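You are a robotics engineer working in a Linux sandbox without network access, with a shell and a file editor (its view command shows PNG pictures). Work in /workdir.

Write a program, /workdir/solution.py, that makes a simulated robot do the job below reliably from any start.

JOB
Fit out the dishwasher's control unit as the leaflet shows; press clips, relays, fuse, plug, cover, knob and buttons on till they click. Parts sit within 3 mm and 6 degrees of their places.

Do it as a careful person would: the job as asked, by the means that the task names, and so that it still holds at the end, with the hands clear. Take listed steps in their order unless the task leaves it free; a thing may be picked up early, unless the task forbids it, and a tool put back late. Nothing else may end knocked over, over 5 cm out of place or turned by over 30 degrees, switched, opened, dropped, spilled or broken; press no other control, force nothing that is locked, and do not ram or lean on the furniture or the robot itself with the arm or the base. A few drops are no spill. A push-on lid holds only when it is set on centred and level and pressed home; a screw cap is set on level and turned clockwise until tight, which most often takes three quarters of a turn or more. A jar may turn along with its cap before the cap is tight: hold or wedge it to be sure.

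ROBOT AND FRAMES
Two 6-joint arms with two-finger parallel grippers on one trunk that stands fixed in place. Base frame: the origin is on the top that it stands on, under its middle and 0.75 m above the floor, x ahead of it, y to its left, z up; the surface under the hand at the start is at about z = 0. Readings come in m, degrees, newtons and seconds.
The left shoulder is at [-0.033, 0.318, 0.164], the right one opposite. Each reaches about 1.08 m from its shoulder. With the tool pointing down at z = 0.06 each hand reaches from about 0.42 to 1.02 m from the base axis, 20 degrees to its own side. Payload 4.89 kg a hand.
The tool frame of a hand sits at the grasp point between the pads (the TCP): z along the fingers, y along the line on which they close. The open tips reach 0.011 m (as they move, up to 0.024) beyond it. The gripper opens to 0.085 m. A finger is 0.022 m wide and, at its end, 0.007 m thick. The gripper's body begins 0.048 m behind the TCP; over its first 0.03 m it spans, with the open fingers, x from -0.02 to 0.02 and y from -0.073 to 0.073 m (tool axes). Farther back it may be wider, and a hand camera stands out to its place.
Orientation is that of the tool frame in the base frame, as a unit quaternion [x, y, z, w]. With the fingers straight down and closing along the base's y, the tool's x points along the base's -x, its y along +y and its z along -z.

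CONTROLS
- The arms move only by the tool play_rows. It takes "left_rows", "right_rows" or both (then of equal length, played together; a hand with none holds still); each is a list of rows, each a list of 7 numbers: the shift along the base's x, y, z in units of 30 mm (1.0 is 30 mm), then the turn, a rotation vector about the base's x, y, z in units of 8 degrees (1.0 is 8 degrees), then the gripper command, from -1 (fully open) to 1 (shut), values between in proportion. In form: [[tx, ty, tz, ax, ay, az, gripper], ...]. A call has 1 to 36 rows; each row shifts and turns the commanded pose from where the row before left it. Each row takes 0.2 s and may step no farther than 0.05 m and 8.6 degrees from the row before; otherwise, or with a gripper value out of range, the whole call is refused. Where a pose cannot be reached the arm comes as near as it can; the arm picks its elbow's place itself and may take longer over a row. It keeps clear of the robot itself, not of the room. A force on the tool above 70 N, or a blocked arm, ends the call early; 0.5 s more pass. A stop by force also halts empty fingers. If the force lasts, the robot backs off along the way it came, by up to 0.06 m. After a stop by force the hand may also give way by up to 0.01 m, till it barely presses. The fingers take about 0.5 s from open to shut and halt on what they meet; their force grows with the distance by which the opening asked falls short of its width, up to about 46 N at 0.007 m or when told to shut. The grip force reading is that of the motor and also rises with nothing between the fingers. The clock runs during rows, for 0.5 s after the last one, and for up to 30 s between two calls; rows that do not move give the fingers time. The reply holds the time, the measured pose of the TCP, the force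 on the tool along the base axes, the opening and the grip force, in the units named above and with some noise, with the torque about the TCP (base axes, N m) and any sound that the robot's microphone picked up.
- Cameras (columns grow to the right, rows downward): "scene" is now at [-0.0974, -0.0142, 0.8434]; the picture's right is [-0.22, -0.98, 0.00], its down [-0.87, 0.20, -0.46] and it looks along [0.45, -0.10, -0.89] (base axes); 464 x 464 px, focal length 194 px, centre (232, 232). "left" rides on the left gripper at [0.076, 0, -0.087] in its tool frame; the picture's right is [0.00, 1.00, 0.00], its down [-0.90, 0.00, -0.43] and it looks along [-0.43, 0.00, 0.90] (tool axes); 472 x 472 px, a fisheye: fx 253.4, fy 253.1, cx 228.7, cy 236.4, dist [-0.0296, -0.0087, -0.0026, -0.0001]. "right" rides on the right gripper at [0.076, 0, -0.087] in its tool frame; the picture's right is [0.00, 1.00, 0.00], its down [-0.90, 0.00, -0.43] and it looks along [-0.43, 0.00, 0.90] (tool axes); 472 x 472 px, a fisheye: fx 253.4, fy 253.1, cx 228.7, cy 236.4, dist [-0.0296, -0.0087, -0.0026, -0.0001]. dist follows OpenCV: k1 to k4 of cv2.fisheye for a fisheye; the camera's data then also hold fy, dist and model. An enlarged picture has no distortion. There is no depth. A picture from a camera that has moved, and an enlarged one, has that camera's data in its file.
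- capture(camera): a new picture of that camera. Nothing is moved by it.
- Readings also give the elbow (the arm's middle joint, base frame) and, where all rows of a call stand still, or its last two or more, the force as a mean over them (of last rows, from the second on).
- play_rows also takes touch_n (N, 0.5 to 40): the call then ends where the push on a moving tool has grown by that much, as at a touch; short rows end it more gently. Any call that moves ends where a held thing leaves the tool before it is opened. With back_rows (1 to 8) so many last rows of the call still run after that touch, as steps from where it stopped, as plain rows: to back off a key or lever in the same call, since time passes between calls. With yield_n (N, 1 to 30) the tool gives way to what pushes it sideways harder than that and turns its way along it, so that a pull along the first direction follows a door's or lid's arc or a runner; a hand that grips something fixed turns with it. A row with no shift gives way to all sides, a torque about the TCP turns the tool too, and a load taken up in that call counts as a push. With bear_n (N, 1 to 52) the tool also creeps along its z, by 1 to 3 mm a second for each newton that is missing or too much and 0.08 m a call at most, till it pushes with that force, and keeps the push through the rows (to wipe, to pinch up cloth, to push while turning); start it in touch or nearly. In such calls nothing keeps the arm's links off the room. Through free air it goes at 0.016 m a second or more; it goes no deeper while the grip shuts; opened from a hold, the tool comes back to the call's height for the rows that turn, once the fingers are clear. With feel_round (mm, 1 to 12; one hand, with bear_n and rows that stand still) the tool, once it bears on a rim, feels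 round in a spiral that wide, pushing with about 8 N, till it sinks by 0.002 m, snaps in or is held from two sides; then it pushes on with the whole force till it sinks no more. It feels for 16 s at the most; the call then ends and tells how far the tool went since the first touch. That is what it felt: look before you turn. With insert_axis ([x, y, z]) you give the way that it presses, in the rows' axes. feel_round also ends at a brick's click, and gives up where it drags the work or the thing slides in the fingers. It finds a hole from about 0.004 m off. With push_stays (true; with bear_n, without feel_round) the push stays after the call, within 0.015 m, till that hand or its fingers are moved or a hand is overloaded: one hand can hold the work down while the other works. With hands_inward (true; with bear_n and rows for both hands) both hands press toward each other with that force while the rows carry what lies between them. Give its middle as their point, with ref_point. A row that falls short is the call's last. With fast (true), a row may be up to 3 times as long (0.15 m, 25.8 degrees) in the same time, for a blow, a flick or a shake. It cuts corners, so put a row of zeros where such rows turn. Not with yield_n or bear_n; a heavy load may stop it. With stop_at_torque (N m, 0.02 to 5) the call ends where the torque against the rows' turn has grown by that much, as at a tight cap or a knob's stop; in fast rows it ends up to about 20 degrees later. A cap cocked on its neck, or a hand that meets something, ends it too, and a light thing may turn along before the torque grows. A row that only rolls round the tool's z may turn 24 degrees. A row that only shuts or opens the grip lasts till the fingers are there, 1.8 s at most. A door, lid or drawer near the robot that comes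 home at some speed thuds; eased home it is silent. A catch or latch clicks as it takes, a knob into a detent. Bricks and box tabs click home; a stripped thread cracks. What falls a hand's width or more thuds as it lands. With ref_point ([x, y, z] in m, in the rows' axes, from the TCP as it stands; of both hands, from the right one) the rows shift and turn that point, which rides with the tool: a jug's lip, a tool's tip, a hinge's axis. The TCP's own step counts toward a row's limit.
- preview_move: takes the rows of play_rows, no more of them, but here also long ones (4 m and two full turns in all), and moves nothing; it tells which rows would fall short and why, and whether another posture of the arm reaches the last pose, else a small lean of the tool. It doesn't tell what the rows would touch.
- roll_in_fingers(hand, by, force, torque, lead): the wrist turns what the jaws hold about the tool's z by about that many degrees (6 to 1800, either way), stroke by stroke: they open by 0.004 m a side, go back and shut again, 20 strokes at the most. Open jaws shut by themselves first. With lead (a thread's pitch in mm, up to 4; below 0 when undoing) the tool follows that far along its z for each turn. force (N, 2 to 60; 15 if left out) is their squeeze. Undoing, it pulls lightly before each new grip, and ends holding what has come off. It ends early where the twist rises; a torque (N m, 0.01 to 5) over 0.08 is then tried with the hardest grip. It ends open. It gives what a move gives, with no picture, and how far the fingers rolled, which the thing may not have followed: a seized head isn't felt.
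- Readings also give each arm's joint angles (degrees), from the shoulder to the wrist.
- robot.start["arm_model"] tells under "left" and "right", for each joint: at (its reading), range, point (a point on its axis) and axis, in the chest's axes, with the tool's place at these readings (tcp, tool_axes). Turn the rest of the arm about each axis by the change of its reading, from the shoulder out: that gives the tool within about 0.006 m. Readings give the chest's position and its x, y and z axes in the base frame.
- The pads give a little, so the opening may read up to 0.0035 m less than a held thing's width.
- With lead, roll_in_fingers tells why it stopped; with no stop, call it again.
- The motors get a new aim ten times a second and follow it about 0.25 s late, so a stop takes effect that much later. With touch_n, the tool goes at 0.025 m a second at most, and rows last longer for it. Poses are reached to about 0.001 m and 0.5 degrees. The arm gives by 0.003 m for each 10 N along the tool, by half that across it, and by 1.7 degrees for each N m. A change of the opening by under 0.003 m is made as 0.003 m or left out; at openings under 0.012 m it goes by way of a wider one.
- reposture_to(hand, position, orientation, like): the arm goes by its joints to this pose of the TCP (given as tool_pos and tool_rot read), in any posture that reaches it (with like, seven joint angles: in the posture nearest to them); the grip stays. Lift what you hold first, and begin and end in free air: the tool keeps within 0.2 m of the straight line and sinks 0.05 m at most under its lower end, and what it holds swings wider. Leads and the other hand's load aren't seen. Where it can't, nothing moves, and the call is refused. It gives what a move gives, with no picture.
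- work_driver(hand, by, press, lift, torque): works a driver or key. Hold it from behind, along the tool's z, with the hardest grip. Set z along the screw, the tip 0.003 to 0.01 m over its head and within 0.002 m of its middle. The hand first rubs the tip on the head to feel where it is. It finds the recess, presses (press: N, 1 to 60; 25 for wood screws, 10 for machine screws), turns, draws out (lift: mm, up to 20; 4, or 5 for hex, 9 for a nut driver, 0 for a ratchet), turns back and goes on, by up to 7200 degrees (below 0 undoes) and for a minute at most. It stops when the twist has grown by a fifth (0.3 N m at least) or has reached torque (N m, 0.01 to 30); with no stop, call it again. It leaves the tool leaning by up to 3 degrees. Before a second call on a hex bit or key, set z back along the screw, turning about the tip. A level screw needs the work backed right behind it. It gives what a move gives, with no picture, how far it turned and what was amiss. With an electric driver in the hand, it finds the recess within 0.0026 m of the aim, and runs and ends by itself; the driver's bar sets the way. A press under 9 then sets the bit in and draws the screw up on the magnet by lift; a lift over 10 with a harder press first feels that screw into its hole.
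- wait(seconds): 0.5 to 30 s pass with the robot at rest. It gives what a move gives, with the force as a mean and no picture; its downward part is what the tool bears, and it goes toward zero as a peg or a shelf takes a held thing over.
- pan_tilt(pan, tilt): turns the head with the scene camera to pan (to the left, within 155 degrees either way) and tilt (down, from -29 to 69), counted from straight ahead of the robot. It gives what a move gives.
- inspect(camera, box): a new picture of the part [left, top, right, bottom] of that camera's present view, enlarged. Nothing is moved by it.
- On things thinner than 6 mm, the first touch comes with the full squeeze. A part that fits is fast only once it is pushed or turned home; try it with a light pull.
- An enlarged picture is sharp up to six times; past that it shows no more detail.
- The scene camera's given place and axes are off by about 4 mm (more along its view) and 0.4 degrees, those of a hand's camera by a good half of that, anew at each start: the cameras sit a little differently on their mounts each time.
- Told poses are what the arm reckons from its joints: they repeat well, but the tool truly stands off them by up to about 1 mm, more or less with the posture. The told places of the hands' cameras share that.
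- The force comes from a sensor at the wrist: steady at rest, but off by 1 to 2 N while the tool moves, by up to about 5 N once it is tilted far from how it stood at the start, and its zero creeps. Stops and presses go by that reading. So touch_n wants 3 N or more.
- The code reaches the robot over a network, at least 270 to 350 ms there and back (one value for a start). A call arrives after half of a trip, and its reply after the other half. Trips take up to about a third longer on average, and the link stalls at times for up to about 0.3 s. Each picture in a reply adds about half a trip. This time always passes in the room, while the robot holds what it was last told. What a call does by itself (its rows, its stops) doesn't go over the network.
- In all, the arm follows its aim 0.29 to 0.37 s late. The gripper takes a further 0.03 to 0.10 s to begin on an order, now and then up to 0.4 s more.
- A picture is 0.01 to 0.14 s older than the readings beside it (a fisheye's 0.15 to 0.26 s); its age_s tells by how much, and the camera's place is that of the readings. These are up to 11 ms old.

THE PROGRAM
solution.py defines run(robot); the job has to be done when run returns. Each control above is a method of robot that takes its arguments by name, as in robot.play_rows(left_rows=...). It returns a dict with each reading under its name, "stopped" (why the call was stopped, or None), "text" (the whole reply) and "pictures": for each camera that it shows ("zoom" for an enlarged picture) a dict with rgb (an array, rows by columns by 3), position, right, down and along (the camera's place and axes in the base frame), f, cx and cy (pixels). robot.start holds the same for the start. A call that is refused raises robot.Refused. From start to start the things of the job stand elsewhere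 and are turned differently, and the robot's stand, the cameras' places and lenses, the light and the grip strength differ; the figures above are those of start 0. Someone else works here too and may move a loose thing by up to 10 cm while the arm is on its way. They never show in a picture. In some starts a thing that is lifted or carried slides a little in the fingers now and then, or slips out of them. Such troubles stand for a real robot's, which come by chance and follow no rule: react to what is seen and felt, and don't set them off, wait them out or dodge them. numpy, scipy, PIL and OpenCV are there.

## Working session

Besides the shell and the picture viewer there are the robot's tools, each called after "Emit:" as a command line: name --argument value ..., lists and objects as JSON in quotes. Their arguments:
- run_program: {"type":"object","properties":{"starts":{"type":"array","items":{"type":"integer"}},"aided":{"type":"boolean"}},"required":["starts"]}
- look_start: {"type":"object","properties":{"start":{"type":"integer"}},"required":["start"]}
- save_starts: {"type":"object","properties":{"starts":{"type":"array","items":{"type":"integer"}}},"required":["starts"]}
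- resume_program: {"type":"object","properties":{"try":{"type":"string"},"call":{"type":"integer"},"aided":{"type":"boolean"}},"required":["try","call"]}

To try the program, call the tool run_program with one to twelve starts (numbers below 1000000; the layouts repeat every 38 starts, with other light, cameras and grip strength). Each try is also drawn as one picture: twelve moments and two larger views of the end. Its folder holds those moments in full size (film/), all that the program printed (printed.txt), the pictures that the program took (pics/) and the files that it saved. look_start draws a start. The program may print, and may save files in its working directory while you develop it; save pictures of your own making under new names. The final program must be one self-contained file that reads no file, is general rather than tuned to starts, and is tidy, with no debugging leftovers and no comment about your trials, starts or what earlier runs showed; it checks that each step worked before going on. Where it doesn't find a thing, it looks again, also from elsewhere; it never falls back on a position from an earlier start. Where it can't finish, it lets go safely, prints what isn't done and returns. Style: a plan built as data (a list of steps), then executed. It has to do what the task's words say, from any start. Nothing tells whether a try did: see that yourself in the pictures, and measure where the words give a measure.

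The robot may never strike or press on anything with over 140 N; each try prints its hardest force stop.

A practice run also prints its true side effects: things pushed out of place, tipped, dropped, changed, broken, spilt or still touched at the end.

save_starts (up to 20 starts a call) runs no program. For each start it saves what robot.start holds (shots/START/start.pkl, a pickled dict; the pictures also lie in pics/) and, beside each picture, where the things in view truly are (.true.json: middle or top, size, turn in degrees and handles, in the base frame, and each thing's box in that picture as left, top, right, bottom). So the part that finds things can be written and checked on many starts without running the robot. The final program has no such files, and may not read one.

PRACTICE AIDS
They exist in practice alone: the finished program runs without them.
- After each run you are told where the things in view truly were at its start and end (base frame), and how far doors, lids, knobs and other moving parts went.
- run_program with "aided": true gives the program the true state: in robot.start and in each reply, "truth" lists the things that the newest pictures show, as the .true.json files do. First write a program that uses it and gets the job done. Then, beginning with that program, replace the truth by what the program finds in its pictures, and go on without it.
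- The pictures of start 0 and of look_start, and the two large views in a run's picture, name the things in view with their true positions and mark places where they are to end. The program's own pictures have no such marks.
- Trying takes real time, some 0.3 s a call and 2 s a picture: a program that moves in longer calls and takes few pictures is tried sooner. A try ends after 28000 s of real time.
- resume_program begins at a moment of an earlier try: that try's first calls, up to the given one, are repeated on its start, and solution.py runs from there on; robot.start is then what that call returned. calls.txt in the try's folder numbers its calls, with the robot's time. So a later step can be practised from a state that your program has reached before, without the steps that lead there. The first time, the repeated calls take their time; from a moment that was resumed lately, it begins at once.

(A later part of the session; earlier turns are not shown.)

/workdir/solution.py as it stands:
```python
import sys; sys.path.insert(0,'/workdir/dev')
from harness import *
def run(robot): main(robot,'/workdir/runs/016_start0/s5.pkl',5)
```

View /workdir/v/a.png

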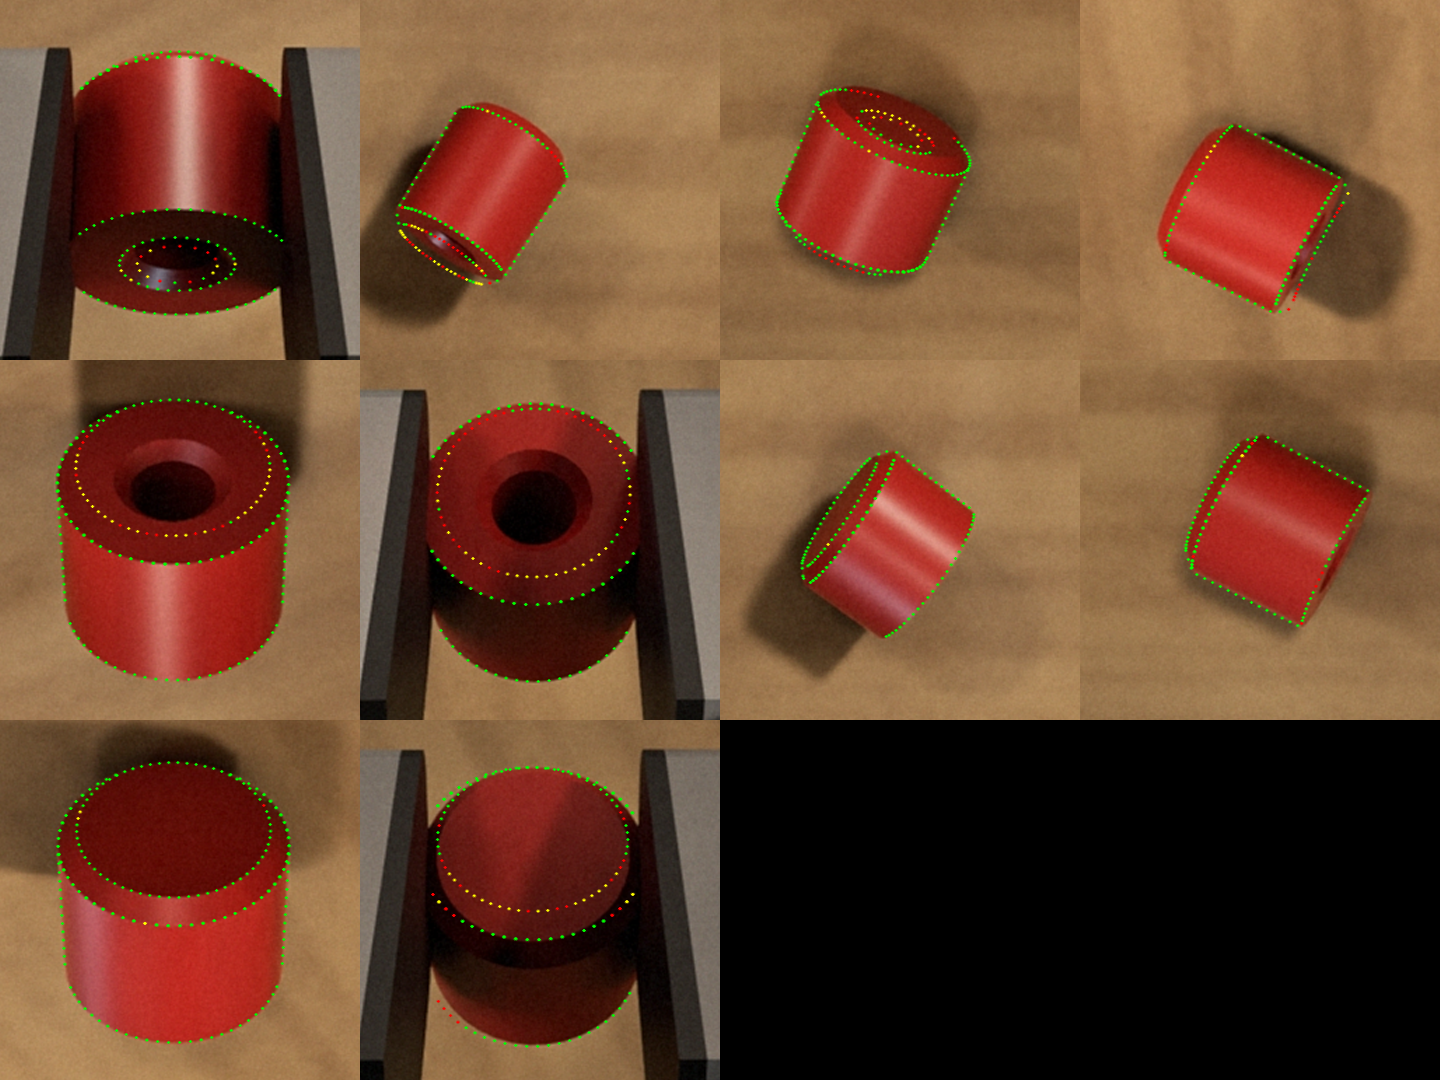

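```bash
cd /workdir && wc -l src/*.py dev/*.py && cat build.py
```

```text
    81 src/a_head.py
   214 src/b_solids.py
   113 src/c_shapes.py
   156 src/d_vision.py
   169 src/e_search.py
   123 src/f_arm.py
   113 src/g_scene.py
   144 src/h_hand.py
   198 src/i_finder.py
   190 src/j_planner.py
   288 src/k_job.py
    78 dev/arm0.py
    33 dev/ba0.py
    18 dev/ba1.py
    40 dev/ba2.py
    23 dev/basic.py
    33 dev/chk1.py
    32 dev/colstat.py
  1789 dev/core.py
    18 dev/d_card.py
    18 dev/d_housing.py
    44 dev/d_rest.py
    19 dev/d_small.py
    63 dev/dims.py
     2 dev/ed.py
     6 dev/fake.py
    98 dev/harness.py
    27 dev/orth.py
    30 dev/scan.py
    35 dev/show.py
    21 dev/t_big.py
    18 dev/t_id.py
    34 dev/t_small.py
    33 dev/vis0.py
  4301 total
import glob,sys
src=''.join(open(f).read() for f in sorted(glob.glob('/workdir/src/*.py')))
open('/workdir/dev/core.py','w').write(src)
if len(sys.argv)>1 and sys.argv[1]=='final': open('/workdir/solution.py','w').write(src)
```

```bash
cd /workdir && cat src/a_head.py src/b_solids.py src/c_shapes.py
```

```text
"""Fits out the dishwasher's control unit, step by step as its leaflet shows.

Lengths are in metres (in millimetres where a part's shape is written down),
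angles in degrees, and poses are 4 x 4 matrices in the robot's base frame.
"""
import functools
import itertools
from collections import Counter
from typing import NamedTuple

import cv2
import numpy as np
from scipy.spatial.transform import Rotation

MM = 0.001


class Trouble(Exception):
    """Something did not go as planned; the step has to be looked at anew."""


class NoWay(Trouble):
    """A hand cannot get to a pose."""


# ---------------------------------------------------------------- geometry

def turn(axis, degrees):
    """The pose that only turns about the axis 'x', 'y' or 'z'."""
    return pose(rot=Rotation.from_euler(axis, degrees, degrees=True).as_matrix())


def pose(at=(0, 0, 0), rot=np.eye(3)):
    result = np.eye(4)
    result[:3, :3], result[:3, 3] = rot, at
    return result


def shift(x=0.0, y=0.0, z=0.0):
    return pose((x, y, z))


def twist(six):
    """The pose of a small shift and rotation vector."""
    return pose(six[:3], Rotation.from_rotvec(six[3:]).as_matrix())


def inv(frame):
    return pose(-frame[:3, :3].T @ frame[:3, 3], frame[:3, :3].T)


def apply(frame, points):
    return np.asarray(points) @ frame[:3, :3].T + frame[:3, 3]


def unit(vectors):
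    return vectors / np.maximum(np.linalg.norm(vectors, axis=-1, keepdims=True), 1e-12)


def between(start, end):
    """The shift and the rotation vector (degrees) that lead from start to end."""
    spin = Rotation.from_matrix(end[:3, :3] @ start[:3, :3].T).as_rotvec(degrees=True)
    return end[:3, 3] - start[:3, 3], spin


def apart(first, second):
    """The distance and the angle between two poses."""
    return tuple(np.linalg.norm(part) for part in between(first, second))


def heading(vector):
    return np.degrees(np.arctan2(vector[1], vector[0]))


def lean(vector):
    """The angle of a unit vector from straight up."""
    return np.degrees(np.arccos(np.clip(vector[2], -1, 1)))


DOWN = turn('y', 180)
X, Y, Z = np.eye(3)


# ------------------------------------------------------------------ solids

ANY = (-999, 999)
COLOURS = {  # ranges of hue, saturation and brightness, where the table's grey is 1
    'black': (ANY, (-1, 0.45), (-1, 0.75)),
    'grey': (ANY, (-1, 0.24), (0.6, 99)),
    'white': (ANY, (-1, 0.24), (1.3, 99)),
    'red': ((-14, 11), (0.38, 9), (0.3, 99)),
    'orange': ((12, 26.5), (0.45, 9), (0.5, 99)),
    'wood': ((22, 41), (0.25, 9), (0.5, 99)),
    'yellow': ((41, 66), (0.28, 9), (0.5, 99)),
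    'green': ((112, 155), (0.25, 9), (0.2, 99)),
    'blue': ((198, 242), (0.28, 9), (0.25, 99)),
    'purple': ((252, 295), (0.28, 9), (0.25, 99)),
}


def rect(width, depth, x=0.0, y=0.0):
    """A rectangle's corners, counter-clockwise."""
    return np.array([[-1, -1], [1, -1], [1, 1], [-1, 1]]) * [width / 2, depth / 2] + [x, y]


def circle(diameter, x=0.0, y=0.0):
    angles = np.linspace(0, 2 * np.pi, 32 if diameter > 10.5 else 16, endpoint=False)
    return np.c_[np.cos(angles), np.sin(angles)] * diameter / 2 + [x, y]


def at_height(outline, z):
    return np.c_[outline, np.full(len(outline), z)] * MM


class Solid:
    """A convex body between a lower and an upper outline.

    A solid of no height is a mark on a face: a hole or a print. A plain solid
    hides things and can be bumped into, but its edges are not looked for.
    """

    def __init__(self, outline, bottom, top, colour=None, upper=None, plain=False, facing=1, rounding=0.0):
        self.lower = at_height(outline, bottom)
        self.upper = at_height(outline if upper is None else upper, top)
        self.colour, self.plain, self.facing, self.rounding = colour, plain, facing, rounding * MM
        self.flat = bottom == top

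    def side_normals(self):
        return unit(np.cross(np.roll(self.lower, -1, 0) - self.lower, self.upper - self.lower))

    def planes(self):
        """Rows (normal, offset) of the faces; a point is inside where normal . point < offset."""
        sides = self.side_normals()
        planes = np.c_[sides, (sides * self.lower).sum(1)][::max(1, len(sides) // 16)]
        return np.vstack([planes, [0, 0, 1, self.upper[0, 2]], [0, 0, -1, -self.lower[0, 2]]])

    def edges(self):
        """Tuples (start, end, the normals of both faces, whether it shows only as an outline)."""
        up = np.array([0.0, 0.0, 1.0])
        ends = zip(self.lower, np.roll(self.lower, -1, 0), self.upper, np.roll(self.upper, -1, 0))
        if self.flat:
            return [(a, b, up * self.facing, up * self.facing, False) for a, b, _, _ in ends]
        sides, found = self.side_normals(), []
        for i, (a, b, c, d) in enumerate(ends):
            found += [(a, b, sides[i], -up, False), (c, d, sides[i], up, False),
                      (a, c, sides[i], sides[i - 1], len(sides) > 4)]
        return found

    def patches(self, spacing):
        """Rows (point, normal, area) that cover the surface evenly."""
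        rows = []
        caps = [(self.upper, self.facing)] if self.flat else [(self.upper, 1), (self.lower, -1)]
        for outline, side in caps:
            low, size = outline.min(0), np.ptp(outline, axis=0)
            counts = np.ceil(size[:2] / spacing).astype(int)
            for u, v in itertools.product(*[(np.arange(n) + 0.5) / n for n in counts]):
                if len(outline) == 4 or np.hypot(u - 0.5, v - 0.5) < 0.5:
                    rows.append([*(low + size * [u, v, 0]), 0, 0, side, np.prod(size[:2] / counts)])
        if self.flat:
            return rows
        normals = self.side_normals()
        lengths = np.linalg.norm(np.roll(self.lower, -1, 0) - self.lower, axis=1)
        height = self.upper[0, 2] - self.lower[0, 2]
        across, upward = max(8, int(lengths.sum() / spacing)), int(np.ceil(height / spacing))
        way = np.interp((np.arange(across) + 0.5) / across * lengths.sum(),
                        np.r_[0, np.cumsum(lengths)], np.arange(len(lengths) + 1))
        for place, v in itertools.product(way, (np.arange(upward) + 0.5) / upward):
            i, ring = int(place), self.lower * (1 - v) + self.upper * v
            point = ring[i] + (ring[(i + 1) % len(ring)] - ring[i]) * (place - i)
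            rows.append([*point, *normals[i], lengths.sum() * height / across / upward])
        return rows


class Hull:
    """Convex solids as planes, to tell what they hide and how near they are."""

    def __init__(self, planes):
        self.planes = planes

    @classmethod
    def of(cls, solids):
        return cls([solid.planes() for solid in solids if not solid.flat])

    @classmethod
    def joined(cls, hulls):
        return cls([planes for hull in hulls for planes in hull.planes])

    def placed(self, frame):
        back = inv(frame)
        return Hull([np.c_[p[:, :3] @ back[:3, :3], p[:, 3] - p[:, :3] @ back[:3, 3]] for p in self.planes])

    def _stacked(self):
        return np.vstack(self.planes), np.cumsum([0] + [len(p) for p in self.planes[:-1]])

    def distance(self, points):
        """How far each point is outside the solids, at least; negative inside."""
        if not self.planes:
            return np.ones(len(points))
        planes, starts = self._stacked
        return np.maximum.reduceat(planes[:, :3] @ points.T - planes[:, 3:], starts).min(0)

    def heights(self, points):
        """The height of the highest solid over each point (x, y), or else 0."""
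        heights = np.zeros(len(points))
        for planes in self.planes:
            upward = np.where(np.abs(planes[:, 2]) < 1e-9, 1e-9, planes[:, 2])
            levels = (planes[:, 3] - points[:, :2] @ planes[:, :2].T) / upward
            top, bottom = levels[:, upward > 0].min(1), levels[:, upward < 0].max(1)
            heights = np.maximum(heights, np.where(top > bottom, top, 0))
        return heights

    def hides(self, points, eye, skin=0.15 * MM):
        """Whether the line from each point to the eye passes through a solid."""
        if not self.planes or not len(points):
            return np.zeros(len(points), bool)
        planes, starts = self._stacked
        out = planes[:, :3] @ points.T - planes[:, 3:] + skin
        rate = (planes[:, :3] @ eye - planes[:, 3] + skin)[:, None] - out
        crossing = -out / np.where(np.abs(rate) < 1e-12, 1e-12, rate)
        enter = np.maximum.reduceat(np.where(rate < 0, crossing, 0), starts)
        leave = np.minimum.reduceat(np.where(rate < 0, 1, crossing), starts)
        return ((np.maximum(enter, 0) < leave) & (leave < 1)).any(0)


class Shape:
    """A rigid thing made of solids, with sample points on its edges and faces.

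    Its clarity is the share of its edges that have enough contrast to be seen.
    """
    is_round, tumbles = False, False

    def __init__(self, solids, spacing, clarity=1.0):
        self.solids, self.clarity, spacing = solids, clarity, spacing * MM
        self.hull = Hull.of(solids)
        self.corners = np.vstack([np.vstack([s.lower, s.upper]) for s in solids])
        self.middle, self.extent = (self.corners.min(0) + self.corners.max(0)) / 2, np.ptp(self.corners, axis=0)
        self.radius = np.linalg.norm(self.corners - self.middle, axis=1).max()
        rows = []
        for solid in (s for s in solids if not s.plain):
            for start, end, first, second, smooth in solid.edges():
                count = max(int(np.linalg.norm(end - start) / spacing + 0.637), 0 if smooth else 1)
                rows += [[*(start + (end - start) * (k + 0.5) / count), *unit(end - start), *first, *second,
                          smooth, solid.rounding] for k in range(count)]
        self.edges = np.array(rows).reshape(-1, 14)
        faces = np.array([[*row, list(COLOURS).index(s.colour)]
                          for s in solids if s.colour for row in s.patches(spacing * 1.5)]).reshape(-1, 8)
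        self.faces = faces[self.hull.distance(faces[:, :3] + faces[:, 3:6] * 0.3 * MM) > 0]

    def probes(self):
        """Points on all edges, to test for collisions."""
        step = np.clip(self.radius / 40, 2 * MM, 6 * MM)
        points = np.vstack([np.linspace(start, end, int(np.linalg.norm(end - start) / step) + 2)
                            for solid in self.solids if not solid.flat for start, end, *_ in solid.edges()])
        return points[np.unique(np.rint(points / step * 2), axis=0, return_index=True)[1]]

    def distance(self, points, within):
        """The least distance of the points from the shape, if that is within so much."""
        near = np.all(np.abs(points - self.middle) < self.extent / 2 + within, axis=1)
        return self.hull.distance(points[near]).min(initial=within) if near.any() else within

    def edges_facing(self, eye):
        """Which edge points an eye in the shape's frame sees, and where they seem to lie."""
        points, ways, first, second, smooth, rounding = np.split(self.edges, [3, 6, 9, 12, 13], axis=1)
        sight = unit(eye - points)
        a, b, along = ((vectors * sight).sum(1, keepdims=True) for vectors in (first, second, ways))
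        seen = (np.where(smooth > 0, a * b < 0, np.maximum(a, b) > 0.12) & (np.abs(along) < 0.93))[:, 0]
        seen[seen] = ~self.hull.hides(points[seen], eye)
        outward = unit(np.where(a * b < 0, first * np.abs(b) + second * np.abs(a), first + second))
        return seen, points + rounding * (outward - first - second)

    def faces_facing(self, eye):
        """Which face points an eye in the shape's frame sees."""
        points, normals = self.faces[:, :3], self.faces[:, 3:6]
        seen = (normals * unit(eye - points)).sum(1) > 0.15
        seen[seen] = ~self.hull.hides((points + normals * 0.3 * MM)[seen], eye)
        return seen

    @functools.cache
    def clues(self, count):
        """About so many edge points, and half as many face points, to search by."""
        edges, faces, above = self.edges, self.faces, np.array([0, 0, 5.0])
        if not self.tumbles:
            edges, faces = edges[self.edges_facing(above)[0]], faces[self.faces_facing(above)]
        shuffle, colours = np.random.default_rng(0).permutation, np.unique(faces[:, 7])
        faces = [shuffle(faces[faces[:, 7] == colour])[:count // 2 // len(colours)] for colour in colours]
        return np.float32(shuffle(edges)[:count]), np.float32(np.vstack(faces))

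    def alike(self, first, second, distance, angle):
        """Whether two poses look the same."""
        cosines = (first[:3, :3] * second[:3, :3]).sum(0)
        across = 1 if self.is_round else abs(cosines[0]) if self.tumbles else cosines[0]
        return (np.linalg.norm(apply(first, self.middle) - apply(second, self.middle)) < distance
                and min(cosines[2], across) > np.cos(np.radians(angle)))


# ------------------------------------------------------------------ shapes

PINS = [(-74, -44), (74, -44), (74, 44)]
SHAFTS = {'knob': (-30, -38), 'green button': (18, -38), 'red button': (52, -38)}
SOCKETS = {  # middle, outside, mouth, colour
    'first blue relay': ((-58, 32), (30, 19), (24.6, 12.6), 'blue'),
    'second blue relay': ((-20, 32), (30, 19), (24.6, 12.6), 'blue'),
    'orange relay': ((22, 32), (30, 23), (20.6, 16.6), 'orange'),
    'fuse': ((-58, -8), (26, 15), (21.6, 9.6), 'yellow'),
    'plug': ((60, 4), (18, 22), (12.6, 16.6), 'purple'),
}
CARD_IN_HOUSING = shift(17 * MM, 0, 15 * MM)
COVER_ON_HOUSING = shift(z=20 * MM)
HOUSING_ON_BOARD = shift(-10 * MM, -42 * MM, 9 * MM)


def peg(middle, bottom, top, colour=None):
    """A pin or a shaft with its tapered tip."""
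    return [Solid(circle(6.4, *middle), bottom, top - 1.5),
            Solid(circle(6.4, *middle), top - 1.5, top, colour, upper=circle(3.4, *middle), plain=True)]


def board_shape():
    slots = [(-249.3, 23, 11), (-184.5, 23, 11), (-119.7, 19, 15), (-58, 20, 8)]
    return Shape([Solid(rect(730, 230), 0, 9, 'wood'), Solid(rect(300, 34, -128, 75.5), 9, 17, 'wood')]
                 + [Solid(rect(width, depth, x, 75.5), 17, 17) for x, width, depth in slots]
                 + [Solid(rect(8, 100, x, -40), 9, 17) for x in (-285, -195)], 8)


def leaflet_shape():
    return Shape([Solid(rect(398, 193), 0, 265, 'grey', upper=rect(398, 40, 0, 76.5))], 10)


def housing_shape():
    solids = [Solid(rect(220, 130), 0, 4, 'black', plain=True),
              Solid(rect(27.5, 47, -86.8), 4, 35, rounding=0.5),
              Solid(rect(30, 25.5, -86.8), 4, 37.7, 'yellow', rounding=1.0)]
    for side in (-1, 1):
        solids += [Solid(rect(220, 6, 0, side * 62), 0, 20), Solid(rect(6, 130, side * 107), 0, 20),
                   Solid(rect(202, 2, 0, side * 60), 20, 26, upper=rect(202, 0.8, 0, side * 59.8)),
                   Solid(rect(2, 112, side * 105), 20, 26, upper=rect(0.8, 112, side * 104.8))]
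    solids += [Solid(circle(11.6, x + 17, y), 4, 15) for x, y in PINS + [(-74, 44), (0, 10)]]
    return Shape(solids + [solid for x, y in PINS for solid in peg((x + 17, y), 15, 28)], 3, clarity=0.62)


def card_shape():
    solids = [Solid(rect(170, 112), 0, 2.6, 'green'), Solid(rect(44, 14, 0, -5), 2.6, 24)]
    for middle, outside, mouth, colour in SOCKETS.values():
        solids += [Solid(rect(*outside, *middle), 2.6, 9.6, colour), Solid(rect(*mouth, *middle), 9.6, 9.6)]
    for middle in SHAFTS.values():
        solids += [Solid(rect(12, 12, *middle), 2.6, 9.6, 'black', rounding=0.6)] + peg(middle, 9.6, 53.6)
    return Shape(solids + [Solid(circle(7, *middle), 2.6, 2.6) for middle in PINS], 3)


def cover_shape():
    return Shape([Solid(rect(220, 130), 0, 38, 'white'), Solid(rect(60, 28, 0, 5), 38, 52.5, 'black', rounding=1.3)]
                 + [Solid(circle(10, x + 17, y), 38, 38) for x, y in SHAFTS.values()]
                 + [Solid(rect(2, 30, x, 37), 38, 38) for x in range(-98, -61, 6)], 3)


class Block(Shape):
    """A relay, the fuse or the plug: a rounded body on a black foot."""
    tumbles = True

    def __init__(self, size, foot, colour):
        width, depth, height = size
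        super().__init__([Solid(rect(width, depth), 6, height, colour, rounding=1.3),
                          Solid(rect(*foot), 1, 6, 'black'),
                          Solid(rect(foot[0] - 2, foot[1] - 2), 0, 1, 'black', upper=rect(*foot)),
                          Solid(rect(width - 6, 4), height, height)], 1.2)
        self.size, self.colour = np.array(size) * MM, colour
        steps = np.linspace(-0.4, 0.4, 7)
        self.core = np.array(list(itertools.product(steps * width, steps * depth, 6 + (steps + 0.5) * (height - 6)))) * MM


class Cap(Shape):
    """A clip, a button or the knob: a round body with a bore from below."""
    tumbles, is_round = True, True

    def __init__(self, diameter, height, colour):
        super().__init__([Solid(circle(diameter), 0, height - 1.5, colour),
                          Solid(circle(diameter), height - 1.5, height, colour, upper=circle(diameter - 3)),
                          Solid(circle(9.2), 0, 0, facing=-1), Solid(circle(6.4), 0, 0, 'black', facing=-1)], 1.0)
        self.size, self.colour = np.array([diameter, diameter, height]) * MM, colour
        self.core = np.linspace([0, 0, 0], [0, 0, height - 1.5], 20) * MM


def tip_reach(opening):
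    """How far the finger tips stand beyond the TCP."""
    return -0.03315 + np.sqrt(0.05715 ** 2 - (opening / 2 - 0.0057) ** 2)


@functools.cache
def _hand_shape(opening):
    half, tip, knuckle = opening / 2, tip_reach(opening * MM) / MM, 63 + 0.12 * opening

    def span(width, inner, outer):
        return rect(width, outer - inner, 0, side * (inner + outer) / 2)

    solids = [Solid(rect(40, 2 * knuckle), -85, -48), Solid(rect(76, 90), -300, -85),
              Solid(rect(70, 36, 66), -120, -82), Solid(rect(26, 50, -42), -124, -84)]
    for side in (-1, 1):
        solids += [Solid(span(22, half, half + 7.5), tip - 9, tip),
                   Solid(span(27, half, half + 31), tip - 45, tip - 9, upper=span(22, half, half + 12)),
                   Solid(span(38, 0, knuckle), -60, tip - 45, upper=span(30, half - 3, half + 31))]
    return Shape(solids, 5)


def hand_shape(opening):
    """The gripper with its camera and wrist, in the tool's frame."""
    return _hand_shape(int(round(opening / MM)))
```

```bash
cd /workdir && cat src/d_vision.py src/e_search.py
```

```text
# ------------------------------------------------------------------ vision

def told_pose(picture):
    axes = np.array([picture['right'], picture['down'], picture['along']]).T
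    return pose(picture['position'], Rotation.from_matrix(axes).as_matrix())


class Camera:
    """What is known of a hand's camera: how it sits on its mount, and how it renders colours."""

    def __init__(self):
        self.mount_error, self.grey, self.hue_shift = np.eye(4), np.full(3, 100.0), 0.0

    def hsv(self, rgb):
        hsv = cv2.cvtColor(np.float32(rgb / self.grey), cv2.COLOR_RGB2HSV)
        hsv[..., 0] = (hsv[..., 0] + self.hue_shift + 30) % 360 - 30
        return hsv

    def balance(self, views):
        """Takes the grey table and the wooden board in the views as colour references."""
        pixels = np.vstack([view.rgb[::4, ::4].reshape(-1, 3) for view in views])
        dull = (np.ptp(pixels, axis=1) < 0.3 * pixels.max(1)) & (pixels.mean(1) > 40)
        self.grey, self.hue_shift = np.median(pixels[dull], axis=0), 0.0
        hue, saturation, value = self.hsv(pixels[None])[0].T
        self.hue_shift = 31 - np.median(hue[(np.abs(hue - 31) < 15) & (saturation > 0.3) & (value > 0.8)])


class View:
    """An enlarged (undistorted) picture, with its camera and the hull of the hand that took it."""

    def __init__(self, picture, camera, hand):
        self.rgb = np.asarray(picture['rgb'], np.float32)
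        self.camera, self.hand, self.screen = camera, hand, hand
        self.told = told_pose(picture)
        self.focal = float(picture['f'])
        self.centre = np.array([picture['cx'], picture['cy']]) - 0.5
        self.tone = cv2.GaussianBlur(np.sqrt(self.rgb + 12) * 16, (0, 0), 0.8)

    def signs(self):
        """Per pixel: how well it fits each colour, then the doubled direction of an edge through it."""
        hsv = self.camera.hsv(cv2.GaussianBlur(self.rgb, (0, 0), 1.0))
        softness = np.float32([3, 0.12, 0.3])
        colours = [np.clip(np.minimum(hsv - low, high - hsv) / softness + 0.5, 0, 1).prod(2)
                   for low, high in np.float32(list(COLOURS.values())).transpose(0, 2, 1)]
        dx, dy = (cv2.Sobel(self.tone, -1, *order, scale=1 / 8) for order in ((1, 0), (0, 1)))
        doubled = np.dstack([(dy * dy - dx * dx).sum(2), -2 * (dx * dy).sum(2)])
        strength = np.clip((np.sqrt(np.linalg.norm(doubled, axis=2)) - 1.8) / 4, 0, 1)
        thin = cv2.Canny(np.int16(dx * 100), np.int16(dy * 100), 100, 120, L2gradient=True) > 0
        return np.dstack(colours + [unit(doubled) * (strength * thin)[..., None]])

    def past(self, hull):
        """Tells the view what else is in the way, beside the hand."""
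        self.screen = Hull.joined([self.hand, hull])
        return self

    @property
    def pose(self):
        return self.told @ self.camera.mount_error

    @property
    def eye(self):
        return self.pose[:3, 3]

    def project(self, points):
        local = apply(inv(self.pose), points)
        return local[..., :2] / np.maximum(local[..., 2:], 1e-3) * self.focal + self.centre

    def shows(self, points, border=4):
        pixels = self.project(points)
        inside = ((pixels > border) & (pixels < np.array(self.rgb.shape[1::-1]) - 1 - border)).all(-1)
        inside[inside] = ~self.screen.hides(points[inside], self.eye, skin=-1.0 * MM)
        return inside

    def pixel_size(self, points):
        return (points - self.eye) @ self.pose[:3, 2] / self.focal

    def edge_normals(self, points, ways):
        along = unit(self.project(points + ways * MM) - self.project(points))
        return np.c_[-along[:, 1], along[:, 0]]

    def find_edges(self, points, ways, reach):
        """For each model edge point: the pixel of the best image edge near it, its normal and its strength."""
        pixels, normals = self.project(points), self.edge_normals(points, ways)
        span = max(reach / np.median(self.pixel_size(points)), 2.0)
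        steps = np.arange(-np.ceil(span) - 1.5, np.ceil(span) + 1.6, 0.5)
        profile = 0
        for aside in (-1.5, 0, 1.5):
            grid = (pixels + aside * normals[:, ::-1] * [1, -1])[:, None] + normals[:, None] * steps[:, None]
            profile += cv2.remap(self.tone, *np.float32(grid).transpose(2, 0, 1), cv2.INTER_LINEAR,
                                 borderMode=cv2.BORDER_REPLICATE) / 3
        slope, steps = np.linalg.norm(profile[:, 2:] - profile[:, :-2], axis=2), steps[1:-1]
        peaks = np.where((slope[:, 1:-1] >= slope[:, :-2]) & (slope[:, 1:-1] > slope[:, 2:]), slope[:, 1:-1], 0)
        best = np.argmax(np.sqrt(peaks) * np.exp(-0.5 * (steps[1:-1] / span) ** 2), axis=1)
        rows = np.arange(len(points))
        before, peak, after = (slope[rows, best + k] for k in range(3))
        offset = steps[best + 1] + 0.25 * np.clip((after - before) / np.maximum(2 * peak - before - after, 1e-6), -1, 1)
        return pixels + normals * offset[:, None], normals, np.clip((peaks[rows, best] - 2.0) / 5.0, 0, 1)


def match_edges(shape, frame, view, reach):
    """The model's visible edge points, paired with the edges that the view shows near them."""
    seen, points = shape.edges_facing(apply(inv(frame), view.eye))
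    seen[seen] = view.shows(apply(frame, points[seen]))
    if seen.sum() < 6:
        return None
    world = apply(frame, points[seen])
    found, normals, strength = view.find_edges(world, shape.edges[seen, 3:6] @ frame[:3, :3].T, reach)
    return points[seen], found, normals * view.pixel_size(world)[:, None], strength


def refine(shape, frame, views, reaches=(3, 2, 1.2, 0.8, 0.6), stiff=(0, 0, 0, 0, 0, 0), axes=np.eye(3),
           calibrate=False):
    """Fits a pose to the edges in the views; returns it with the share of edges that agree.

    stiff holds the shifts along, and the turns about, the axes to the first guess
    (1 is nearly fixed). With calibrate, the mount error of the views' camera is
    fitted too. Each view may also lie a little aside, since an arm knows its place only so well.
    """
    pivot, start = pose(apply(frame, shape.middle), axes), frame
    scale = np.r_[[MM] * 3, [MM / shape.radius] * 3, [MM] * 3, [MM / 0.2] * 3, [MM] * 2 * len(views)]
    prior = np.r_[np.array(stiff) * 40 + 0.05, [0.3] * 6, [4.0] * 2 * len(views)]
    free = np.flatnonzero([True] * 6 + [calibrate] * 6 + [len(views) > 1] * 2 * len(views))
    mounts, state, agree = [view.camera.mount_error for view in views], np.zeros(len(prior)), 0.0

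    def unpack(values):
        """The thing's pose as each view's camera, where it is told to be, sees it."""
        values = values * scale
        placed = pivot @ twist(values[:6]) @ inv(pivot) @ start
        cameras = [view.told @ mount @ twist(values[6:12]) @ shift(*aside)
                   for view, mount, aside in zip(views, mounts, values[12:].reshape(-1, 2))]
        return placed, [view.pose @ inv(camera) @ placed for view, camera in zip(views, cameras)]

    def misfit(values):
        return np.concatenate([((view.project(apply(seen, match[0])) - match[1]) * match[2]).sum(1)
                               for view, seen, match in zip(views, unpack(values)[1], matches) if match]) / MM

    for reach in reaches:
        matches = [match_edges(shape, seen, view, reach * MM) for view, seen in zip(views, unpack(state)[1])]
        if not any(matches):
            return start, 0.0
        strength = np.concatenate([match[3] for match in matches if match])
        error = misfit(state)
        jacobian = np.array([misfit(state + 0.01 * step) - error for step in np.eye(len(state))[free]]).T / 0.01
        change = np.zeros(len(free))
        for _ in range(5):
            weight = strength / (1 + ((error + jacobian @ change) / (0.4 * reach)) ** 2) ** 2
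            normal = jacobian.T @ (jacobian * weight[:, None]) + np.diag(prior[free] ** 2)
            change = -np.linalg.solve(normal, jacobian.T @ (error * weight) + (prior ** 2 * state)[free])
        state[free] += change
        agree = np.mean(strength * np.exp(-0.5 * ((error + jacobian @ change) / max(0.4, 0.5 * reach)) ** 2))
    if calibrate:
        views[0].camera.mount_error = mounts[0] @ twist((state * scale)[6:12])
    return unpack(state)[0], agree / shape.clarity


# ------------------------------------------------------------------ search

class Evidence:
    """A view's signs, blurred, without the places that other things account for."""

    def __init__(self, view, blur, others):
        self.view, self.scale = view, 0.5 ** np.clip(np.floor(np.log2(blur / 1.2)), 0, 3)
        maps = cv2.resize(view.signs, None, fx=self.scale, fy=self.scale, interpolation=cv2.INTER_AREA)
        self.open = np.ones(maps.shape[:2], np.float32)
        for corners in others:
            pixels = (view.project(corners) + 0.5) * self.scale - 0.5
            if np.all(view.pixel_size(corners) > 0) and np.abs(pixels).max() < 1e4:
                cv2.fillConvexPoly(self.open, cv2.convexHull(np.int32(pixels * 16)), 0, shift=4)
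        maps = cv2.GaussianBlur(maps * self.open[..., None], (0, 0), blur * self.scale)
        edges = maps[..., -2:] * np.sqrt(2 * np.pi) * blur
        maps[..., -2:] = edges / np.maximum(np.linalg.norm(edges, axis=2, keepdims=True), 1)
        self.maps = np.pad(np.dstack([maps, np.ones_like(self.open)]), ((1, 1), (1, 1), (0, 0)))

    def cells(self, x, y):
        """The maps' rows and columns for the sight lines (x, y, 1) of the camera."""
        gain, (left, top) = self.view.focal * self.scale, (self.view.centre + 0.5) * self.scale + 1
        return (np.clip(y * gain + float(top), 0, self.maps.shape[0] - 1).astype(int),
                np.clip(x * gain + float(left), 0, self.maps.shape[1] - 1).astype(int))

    def tally(self, clues, frames):
        """For each pose: the edges' sum and count, and the colours' sum and count."""
        edges, faces = clues
        local = np.float32(inv(self.view.pose) @ frames)
        rot, at = local[:, :3, :3], local[:, :3, 3:]
        eyes = -(at * rot).sum(1)

        def sight_lines(points):
            x, y, z = (rot @ points.T + at).transpose(1, 0, 2)
            return x / np.maximum(z, 0.01), y / np.maximum(z, 0.01)

        def facing(points, normals):
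            return eyes @ normals.T - (points * normals).sum(1)

        x, y = sight_lines(edges[:, :3])
        way = rot @ edges[:, 3:6].T
        dx, dy = way[:, 0] - x * way[:, 2], way[:, 1] - y * way[:, 2]
        a, b = facing(edges[:, :3], edges[:, 6:9]), facing(edges[:, :3], edges[:, 9:12])
        cosine, sine, inside = self.maps[..., -3:][self.cells(x, y)].transpose(2, 0, 1)
        weight = np.where(edges[:, 12] > 0, a * b < 0, np.maximum(a, b) > 0) * inside
        length = dx * dx + dy * dy
        along = (cosine * (dx * dx - dy * dy) + sine * 2 * dx * dy) / (length + 0.05)
        cells = self.cells(*sight_lines(faces[:, :3]))
        share = np.maximum(facing(faces[:, :3], faces[:, 3:6]), 0) / np.linalg.norm(eyes, axis=1, keepdims=True)
        share *= self.maps[..., -1][cells]
        fits = self.maps[(*cells, faces[:, 7].astype(int))]
        return np.array([(along * weight).sum(1), weight.sum(1), (fits * share).sum(1), share.sum(1)])


def rate(shape, frames, views, tolerance, others=()):
    """How well each of many poses fits the views' edges and colours, give or take the tolerance."""
    clues = shape.clues(100 if len(frames) > 20000 else 400)
    middles = frames[:, :3, :3] @ shape.middle + frames[:, :3, 3]
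    sums = np.zeros((4, len(frames)))
    for view in views:
        size = np.maximum(view.pixel_size(middles), 1e-6)
        off_centre = np.abs(view.project(middles) - len(view.rgb) / 2).max(1)
        near = np.flatnonzero(off_centre < len(view.rgb) / 2 + 0.5 * shape.radius / size)
        if len(near):
            evidence = Evidence(view, max(tolerance / np.median(size[near]), 0.7), others)
            for batch in np.array_split(near, len(near) // 400 + 1):
                sums[:, batch] += evidence.tally(clues, frames[batch])
    return sums[0] / (sums[1] + 0.15 * len(clues[0])) + 0.5 * sums[2] / (sums[3] + 0.1 * len(clues[1]))


def best_apart(shape, frames, scores, count, distance, angle):
    """The best poses that are unlike each other."""
    chosen = []
    for frame in frames[np.argsort(-scores)[:count * 60]]:
        if len(chosen) < count and not any(shape.alike(frame, other, distance, angle) for other in chosen):
            chosen.append(frame)
    return np.array(chosen)


def scatter(shape, frames, count, stray, sway):
    """So many random poses about each of the frames; stray and sway go by the base's axes."""
    random = np.random.default_rng(len(frames) + count)
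    frames = np.repeat(frames, count, axis=0)
    amount = np.tile(np.linspace(0, 1.3, count), len(frames) // count)[:, None]
    middles = frames[:, :3, :3] @ shape.middle + frames[:, :3, 3] + random.normal(size=(len(frames), 3)) * stray * amount
    spins = Rotation.from_rotvec(random.normal(size=(len(frames), 3)) * sway * amount)
    return frames_of(shape, spins.as_matrix() @ frames[:, :3, :3], middles)


def frames_of(shape, rots, middles):
    """The poses that have these turns and put the shape's middle at these points."""
    frames = np.tile(np.eye(4), (len(middles), 1, 1))
    frames[:, :3, :3], frames[:, :3, 3] = rots, middles - rots @ shape.middle
    return frames


def spread(shape, turns, middles):
    """The poses that have any of the turns and put the shape's middle at any of the points."""
    return np.vstack([frames_of(shape, frame[None, :3, :3], np.asarray(middles)) for frame in turns])


def judge(shape, frame, views):
    """The share of the shape's visible faces that show their colour."""
    fits = []
    for view in views:
        faces = shape.faces[shape.faces_facing(apply(inv(frame), view.eye))]
        faces = faces[view.shows(apply(frame, faces[:, :3]))]
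        column, row = np.rint(view.project(apply(frame, faces[:, :3]))).astype(int).T
        fits += view.signs[row, column, faces[:, 7].astype(int)].tolist()
    return np.mean(fits) if fits else 0.0


def search(shape, frames, views, tolerances, others=(), rise=1.0, keep=16):
    """Narrows many guesses down to a few poses that fit the views, the best first.

    rise tells how freely the poses may leave their height and level on the way.
    """
    for tolerance in np.array(tolerances) * MM:
        sway = min(tolerance / shape.radius * 1.3, 0.25)
        for again in (True, False):
            scores = rate(shape, frames, views, tolerance, others)
            frames = best_apart(shape, frames, scores, keep, 3 * tolerance, max(12, np.degrees(2 * sway)))
            if again or tolerance > tolerances[-1] * MM:
                frames = scatter(shape, frames, 60, np.array([1, 1, rise]) * tolerance * 0.7,
                                 np.array([rise, rise, 1]) * sway * 0.7)
    return frames


def resting_turns(shape, step):
    """The ways in which a small part can stand or lie, at headings so many degrees apart."""
    headings = [turn('z', angle) for angle in range(0, 360, step)]
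    ends, sides = [np.eye(4), turn('x', 180)], [turn('x', 90)]
    if shape.is_round:
        return ends + [heading @ side for heading in headings for side in sides]
    return ([heading @ end for heading in headings[:len(headings) // 2] for end in ends]
            + [heading @ side for heading in headings for side in sides + [turn('y', 90)]])


def identify(shape, guess, views):
    """The pose of a small part that lies near a guess in any way, how well it fits, and by how much it leads."""
    steps = np.arange(-16, 17, 4) * MM
    around = np.array(list(itertools.product(steps, steps, steps[2:-2])))
    rough = spread(shape, resting_turns(shape, 20), apply(guess, shape.middle) + around)
    rough = rough[np.argsort(-rate(shape, rough, views, 2.5 * MM))[:200]]
    middle = np.median([apply(frame, shape.middle) for frame in rough[:6]], axis=0)
    turns = resting_turns(shape, 15) + [pose(rot=rot) for rot in Rotation.random(300, random_state=0).as_matrix()]
    nudges = np.array(list(itertools.product((-2 * MM, 0, 2 * MM), repeat=3)))
    frames = search(shape, np.vstack([rough, spread(shape, turns, middle + nudges)]), views, (1.6, 1.0), keep=16)
    fits = [refine(shape, frame, views, (2, 1.6, 1.2, 0.8, 0.6, 0.5)) for frame in [*frames[:8], guess]]
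    fits = [(agree * min(1.0, 0.25 + 2 * judge(shape, frame, views)), frame) for frame, agree in fits]
    quality, best = max(fits, key=lambda fit: fit[0])
    rival = max((fit[0] for fit in fits if not shape.alike(best, fit[1], 4 * MM, 30)), default=0.0)
    return best, quality, quality - rival


def at_rest(shape, frame, views, ground):
    """The nearest pose in which a small part rests on a face, on the ground, unless the views speak against it."""
    up, middle = frame[2, :3], apply(frame, shape.middle)[None]
    if shape.is_round:
        face = np.sign(up[2]) * Z if abs(up[2]) > 0.7 else unit(up * [1, 1, 0])
    else:
        face = np.sign(up) * np.eye(3)[np.argmax(np.abs(up))]
    rot = Rotation.align_vectors([Z], [frame[:3, :3] @ face])[0].as_matrix() @ frame[:3, :3]
    level = frames_of(shape, rot[None], middle)[0]
    gap = apply(level, shape.corners)[:, 2].min() - ground.heights(middle)[0]
    touches = abs(gap) < 3.2 * MM
    level, agree = refine(shape, shift(z=-gap * touches) @ level, views, (1.6, 1.2, 0.8, 0.6), (0, 0, touches, 1, 1, 0))
    return level if up @ face > 0.98 and agree > refine(shape, frame, views, (1.2, 0.8, 0.6))[1] - 0.07 else frame
```

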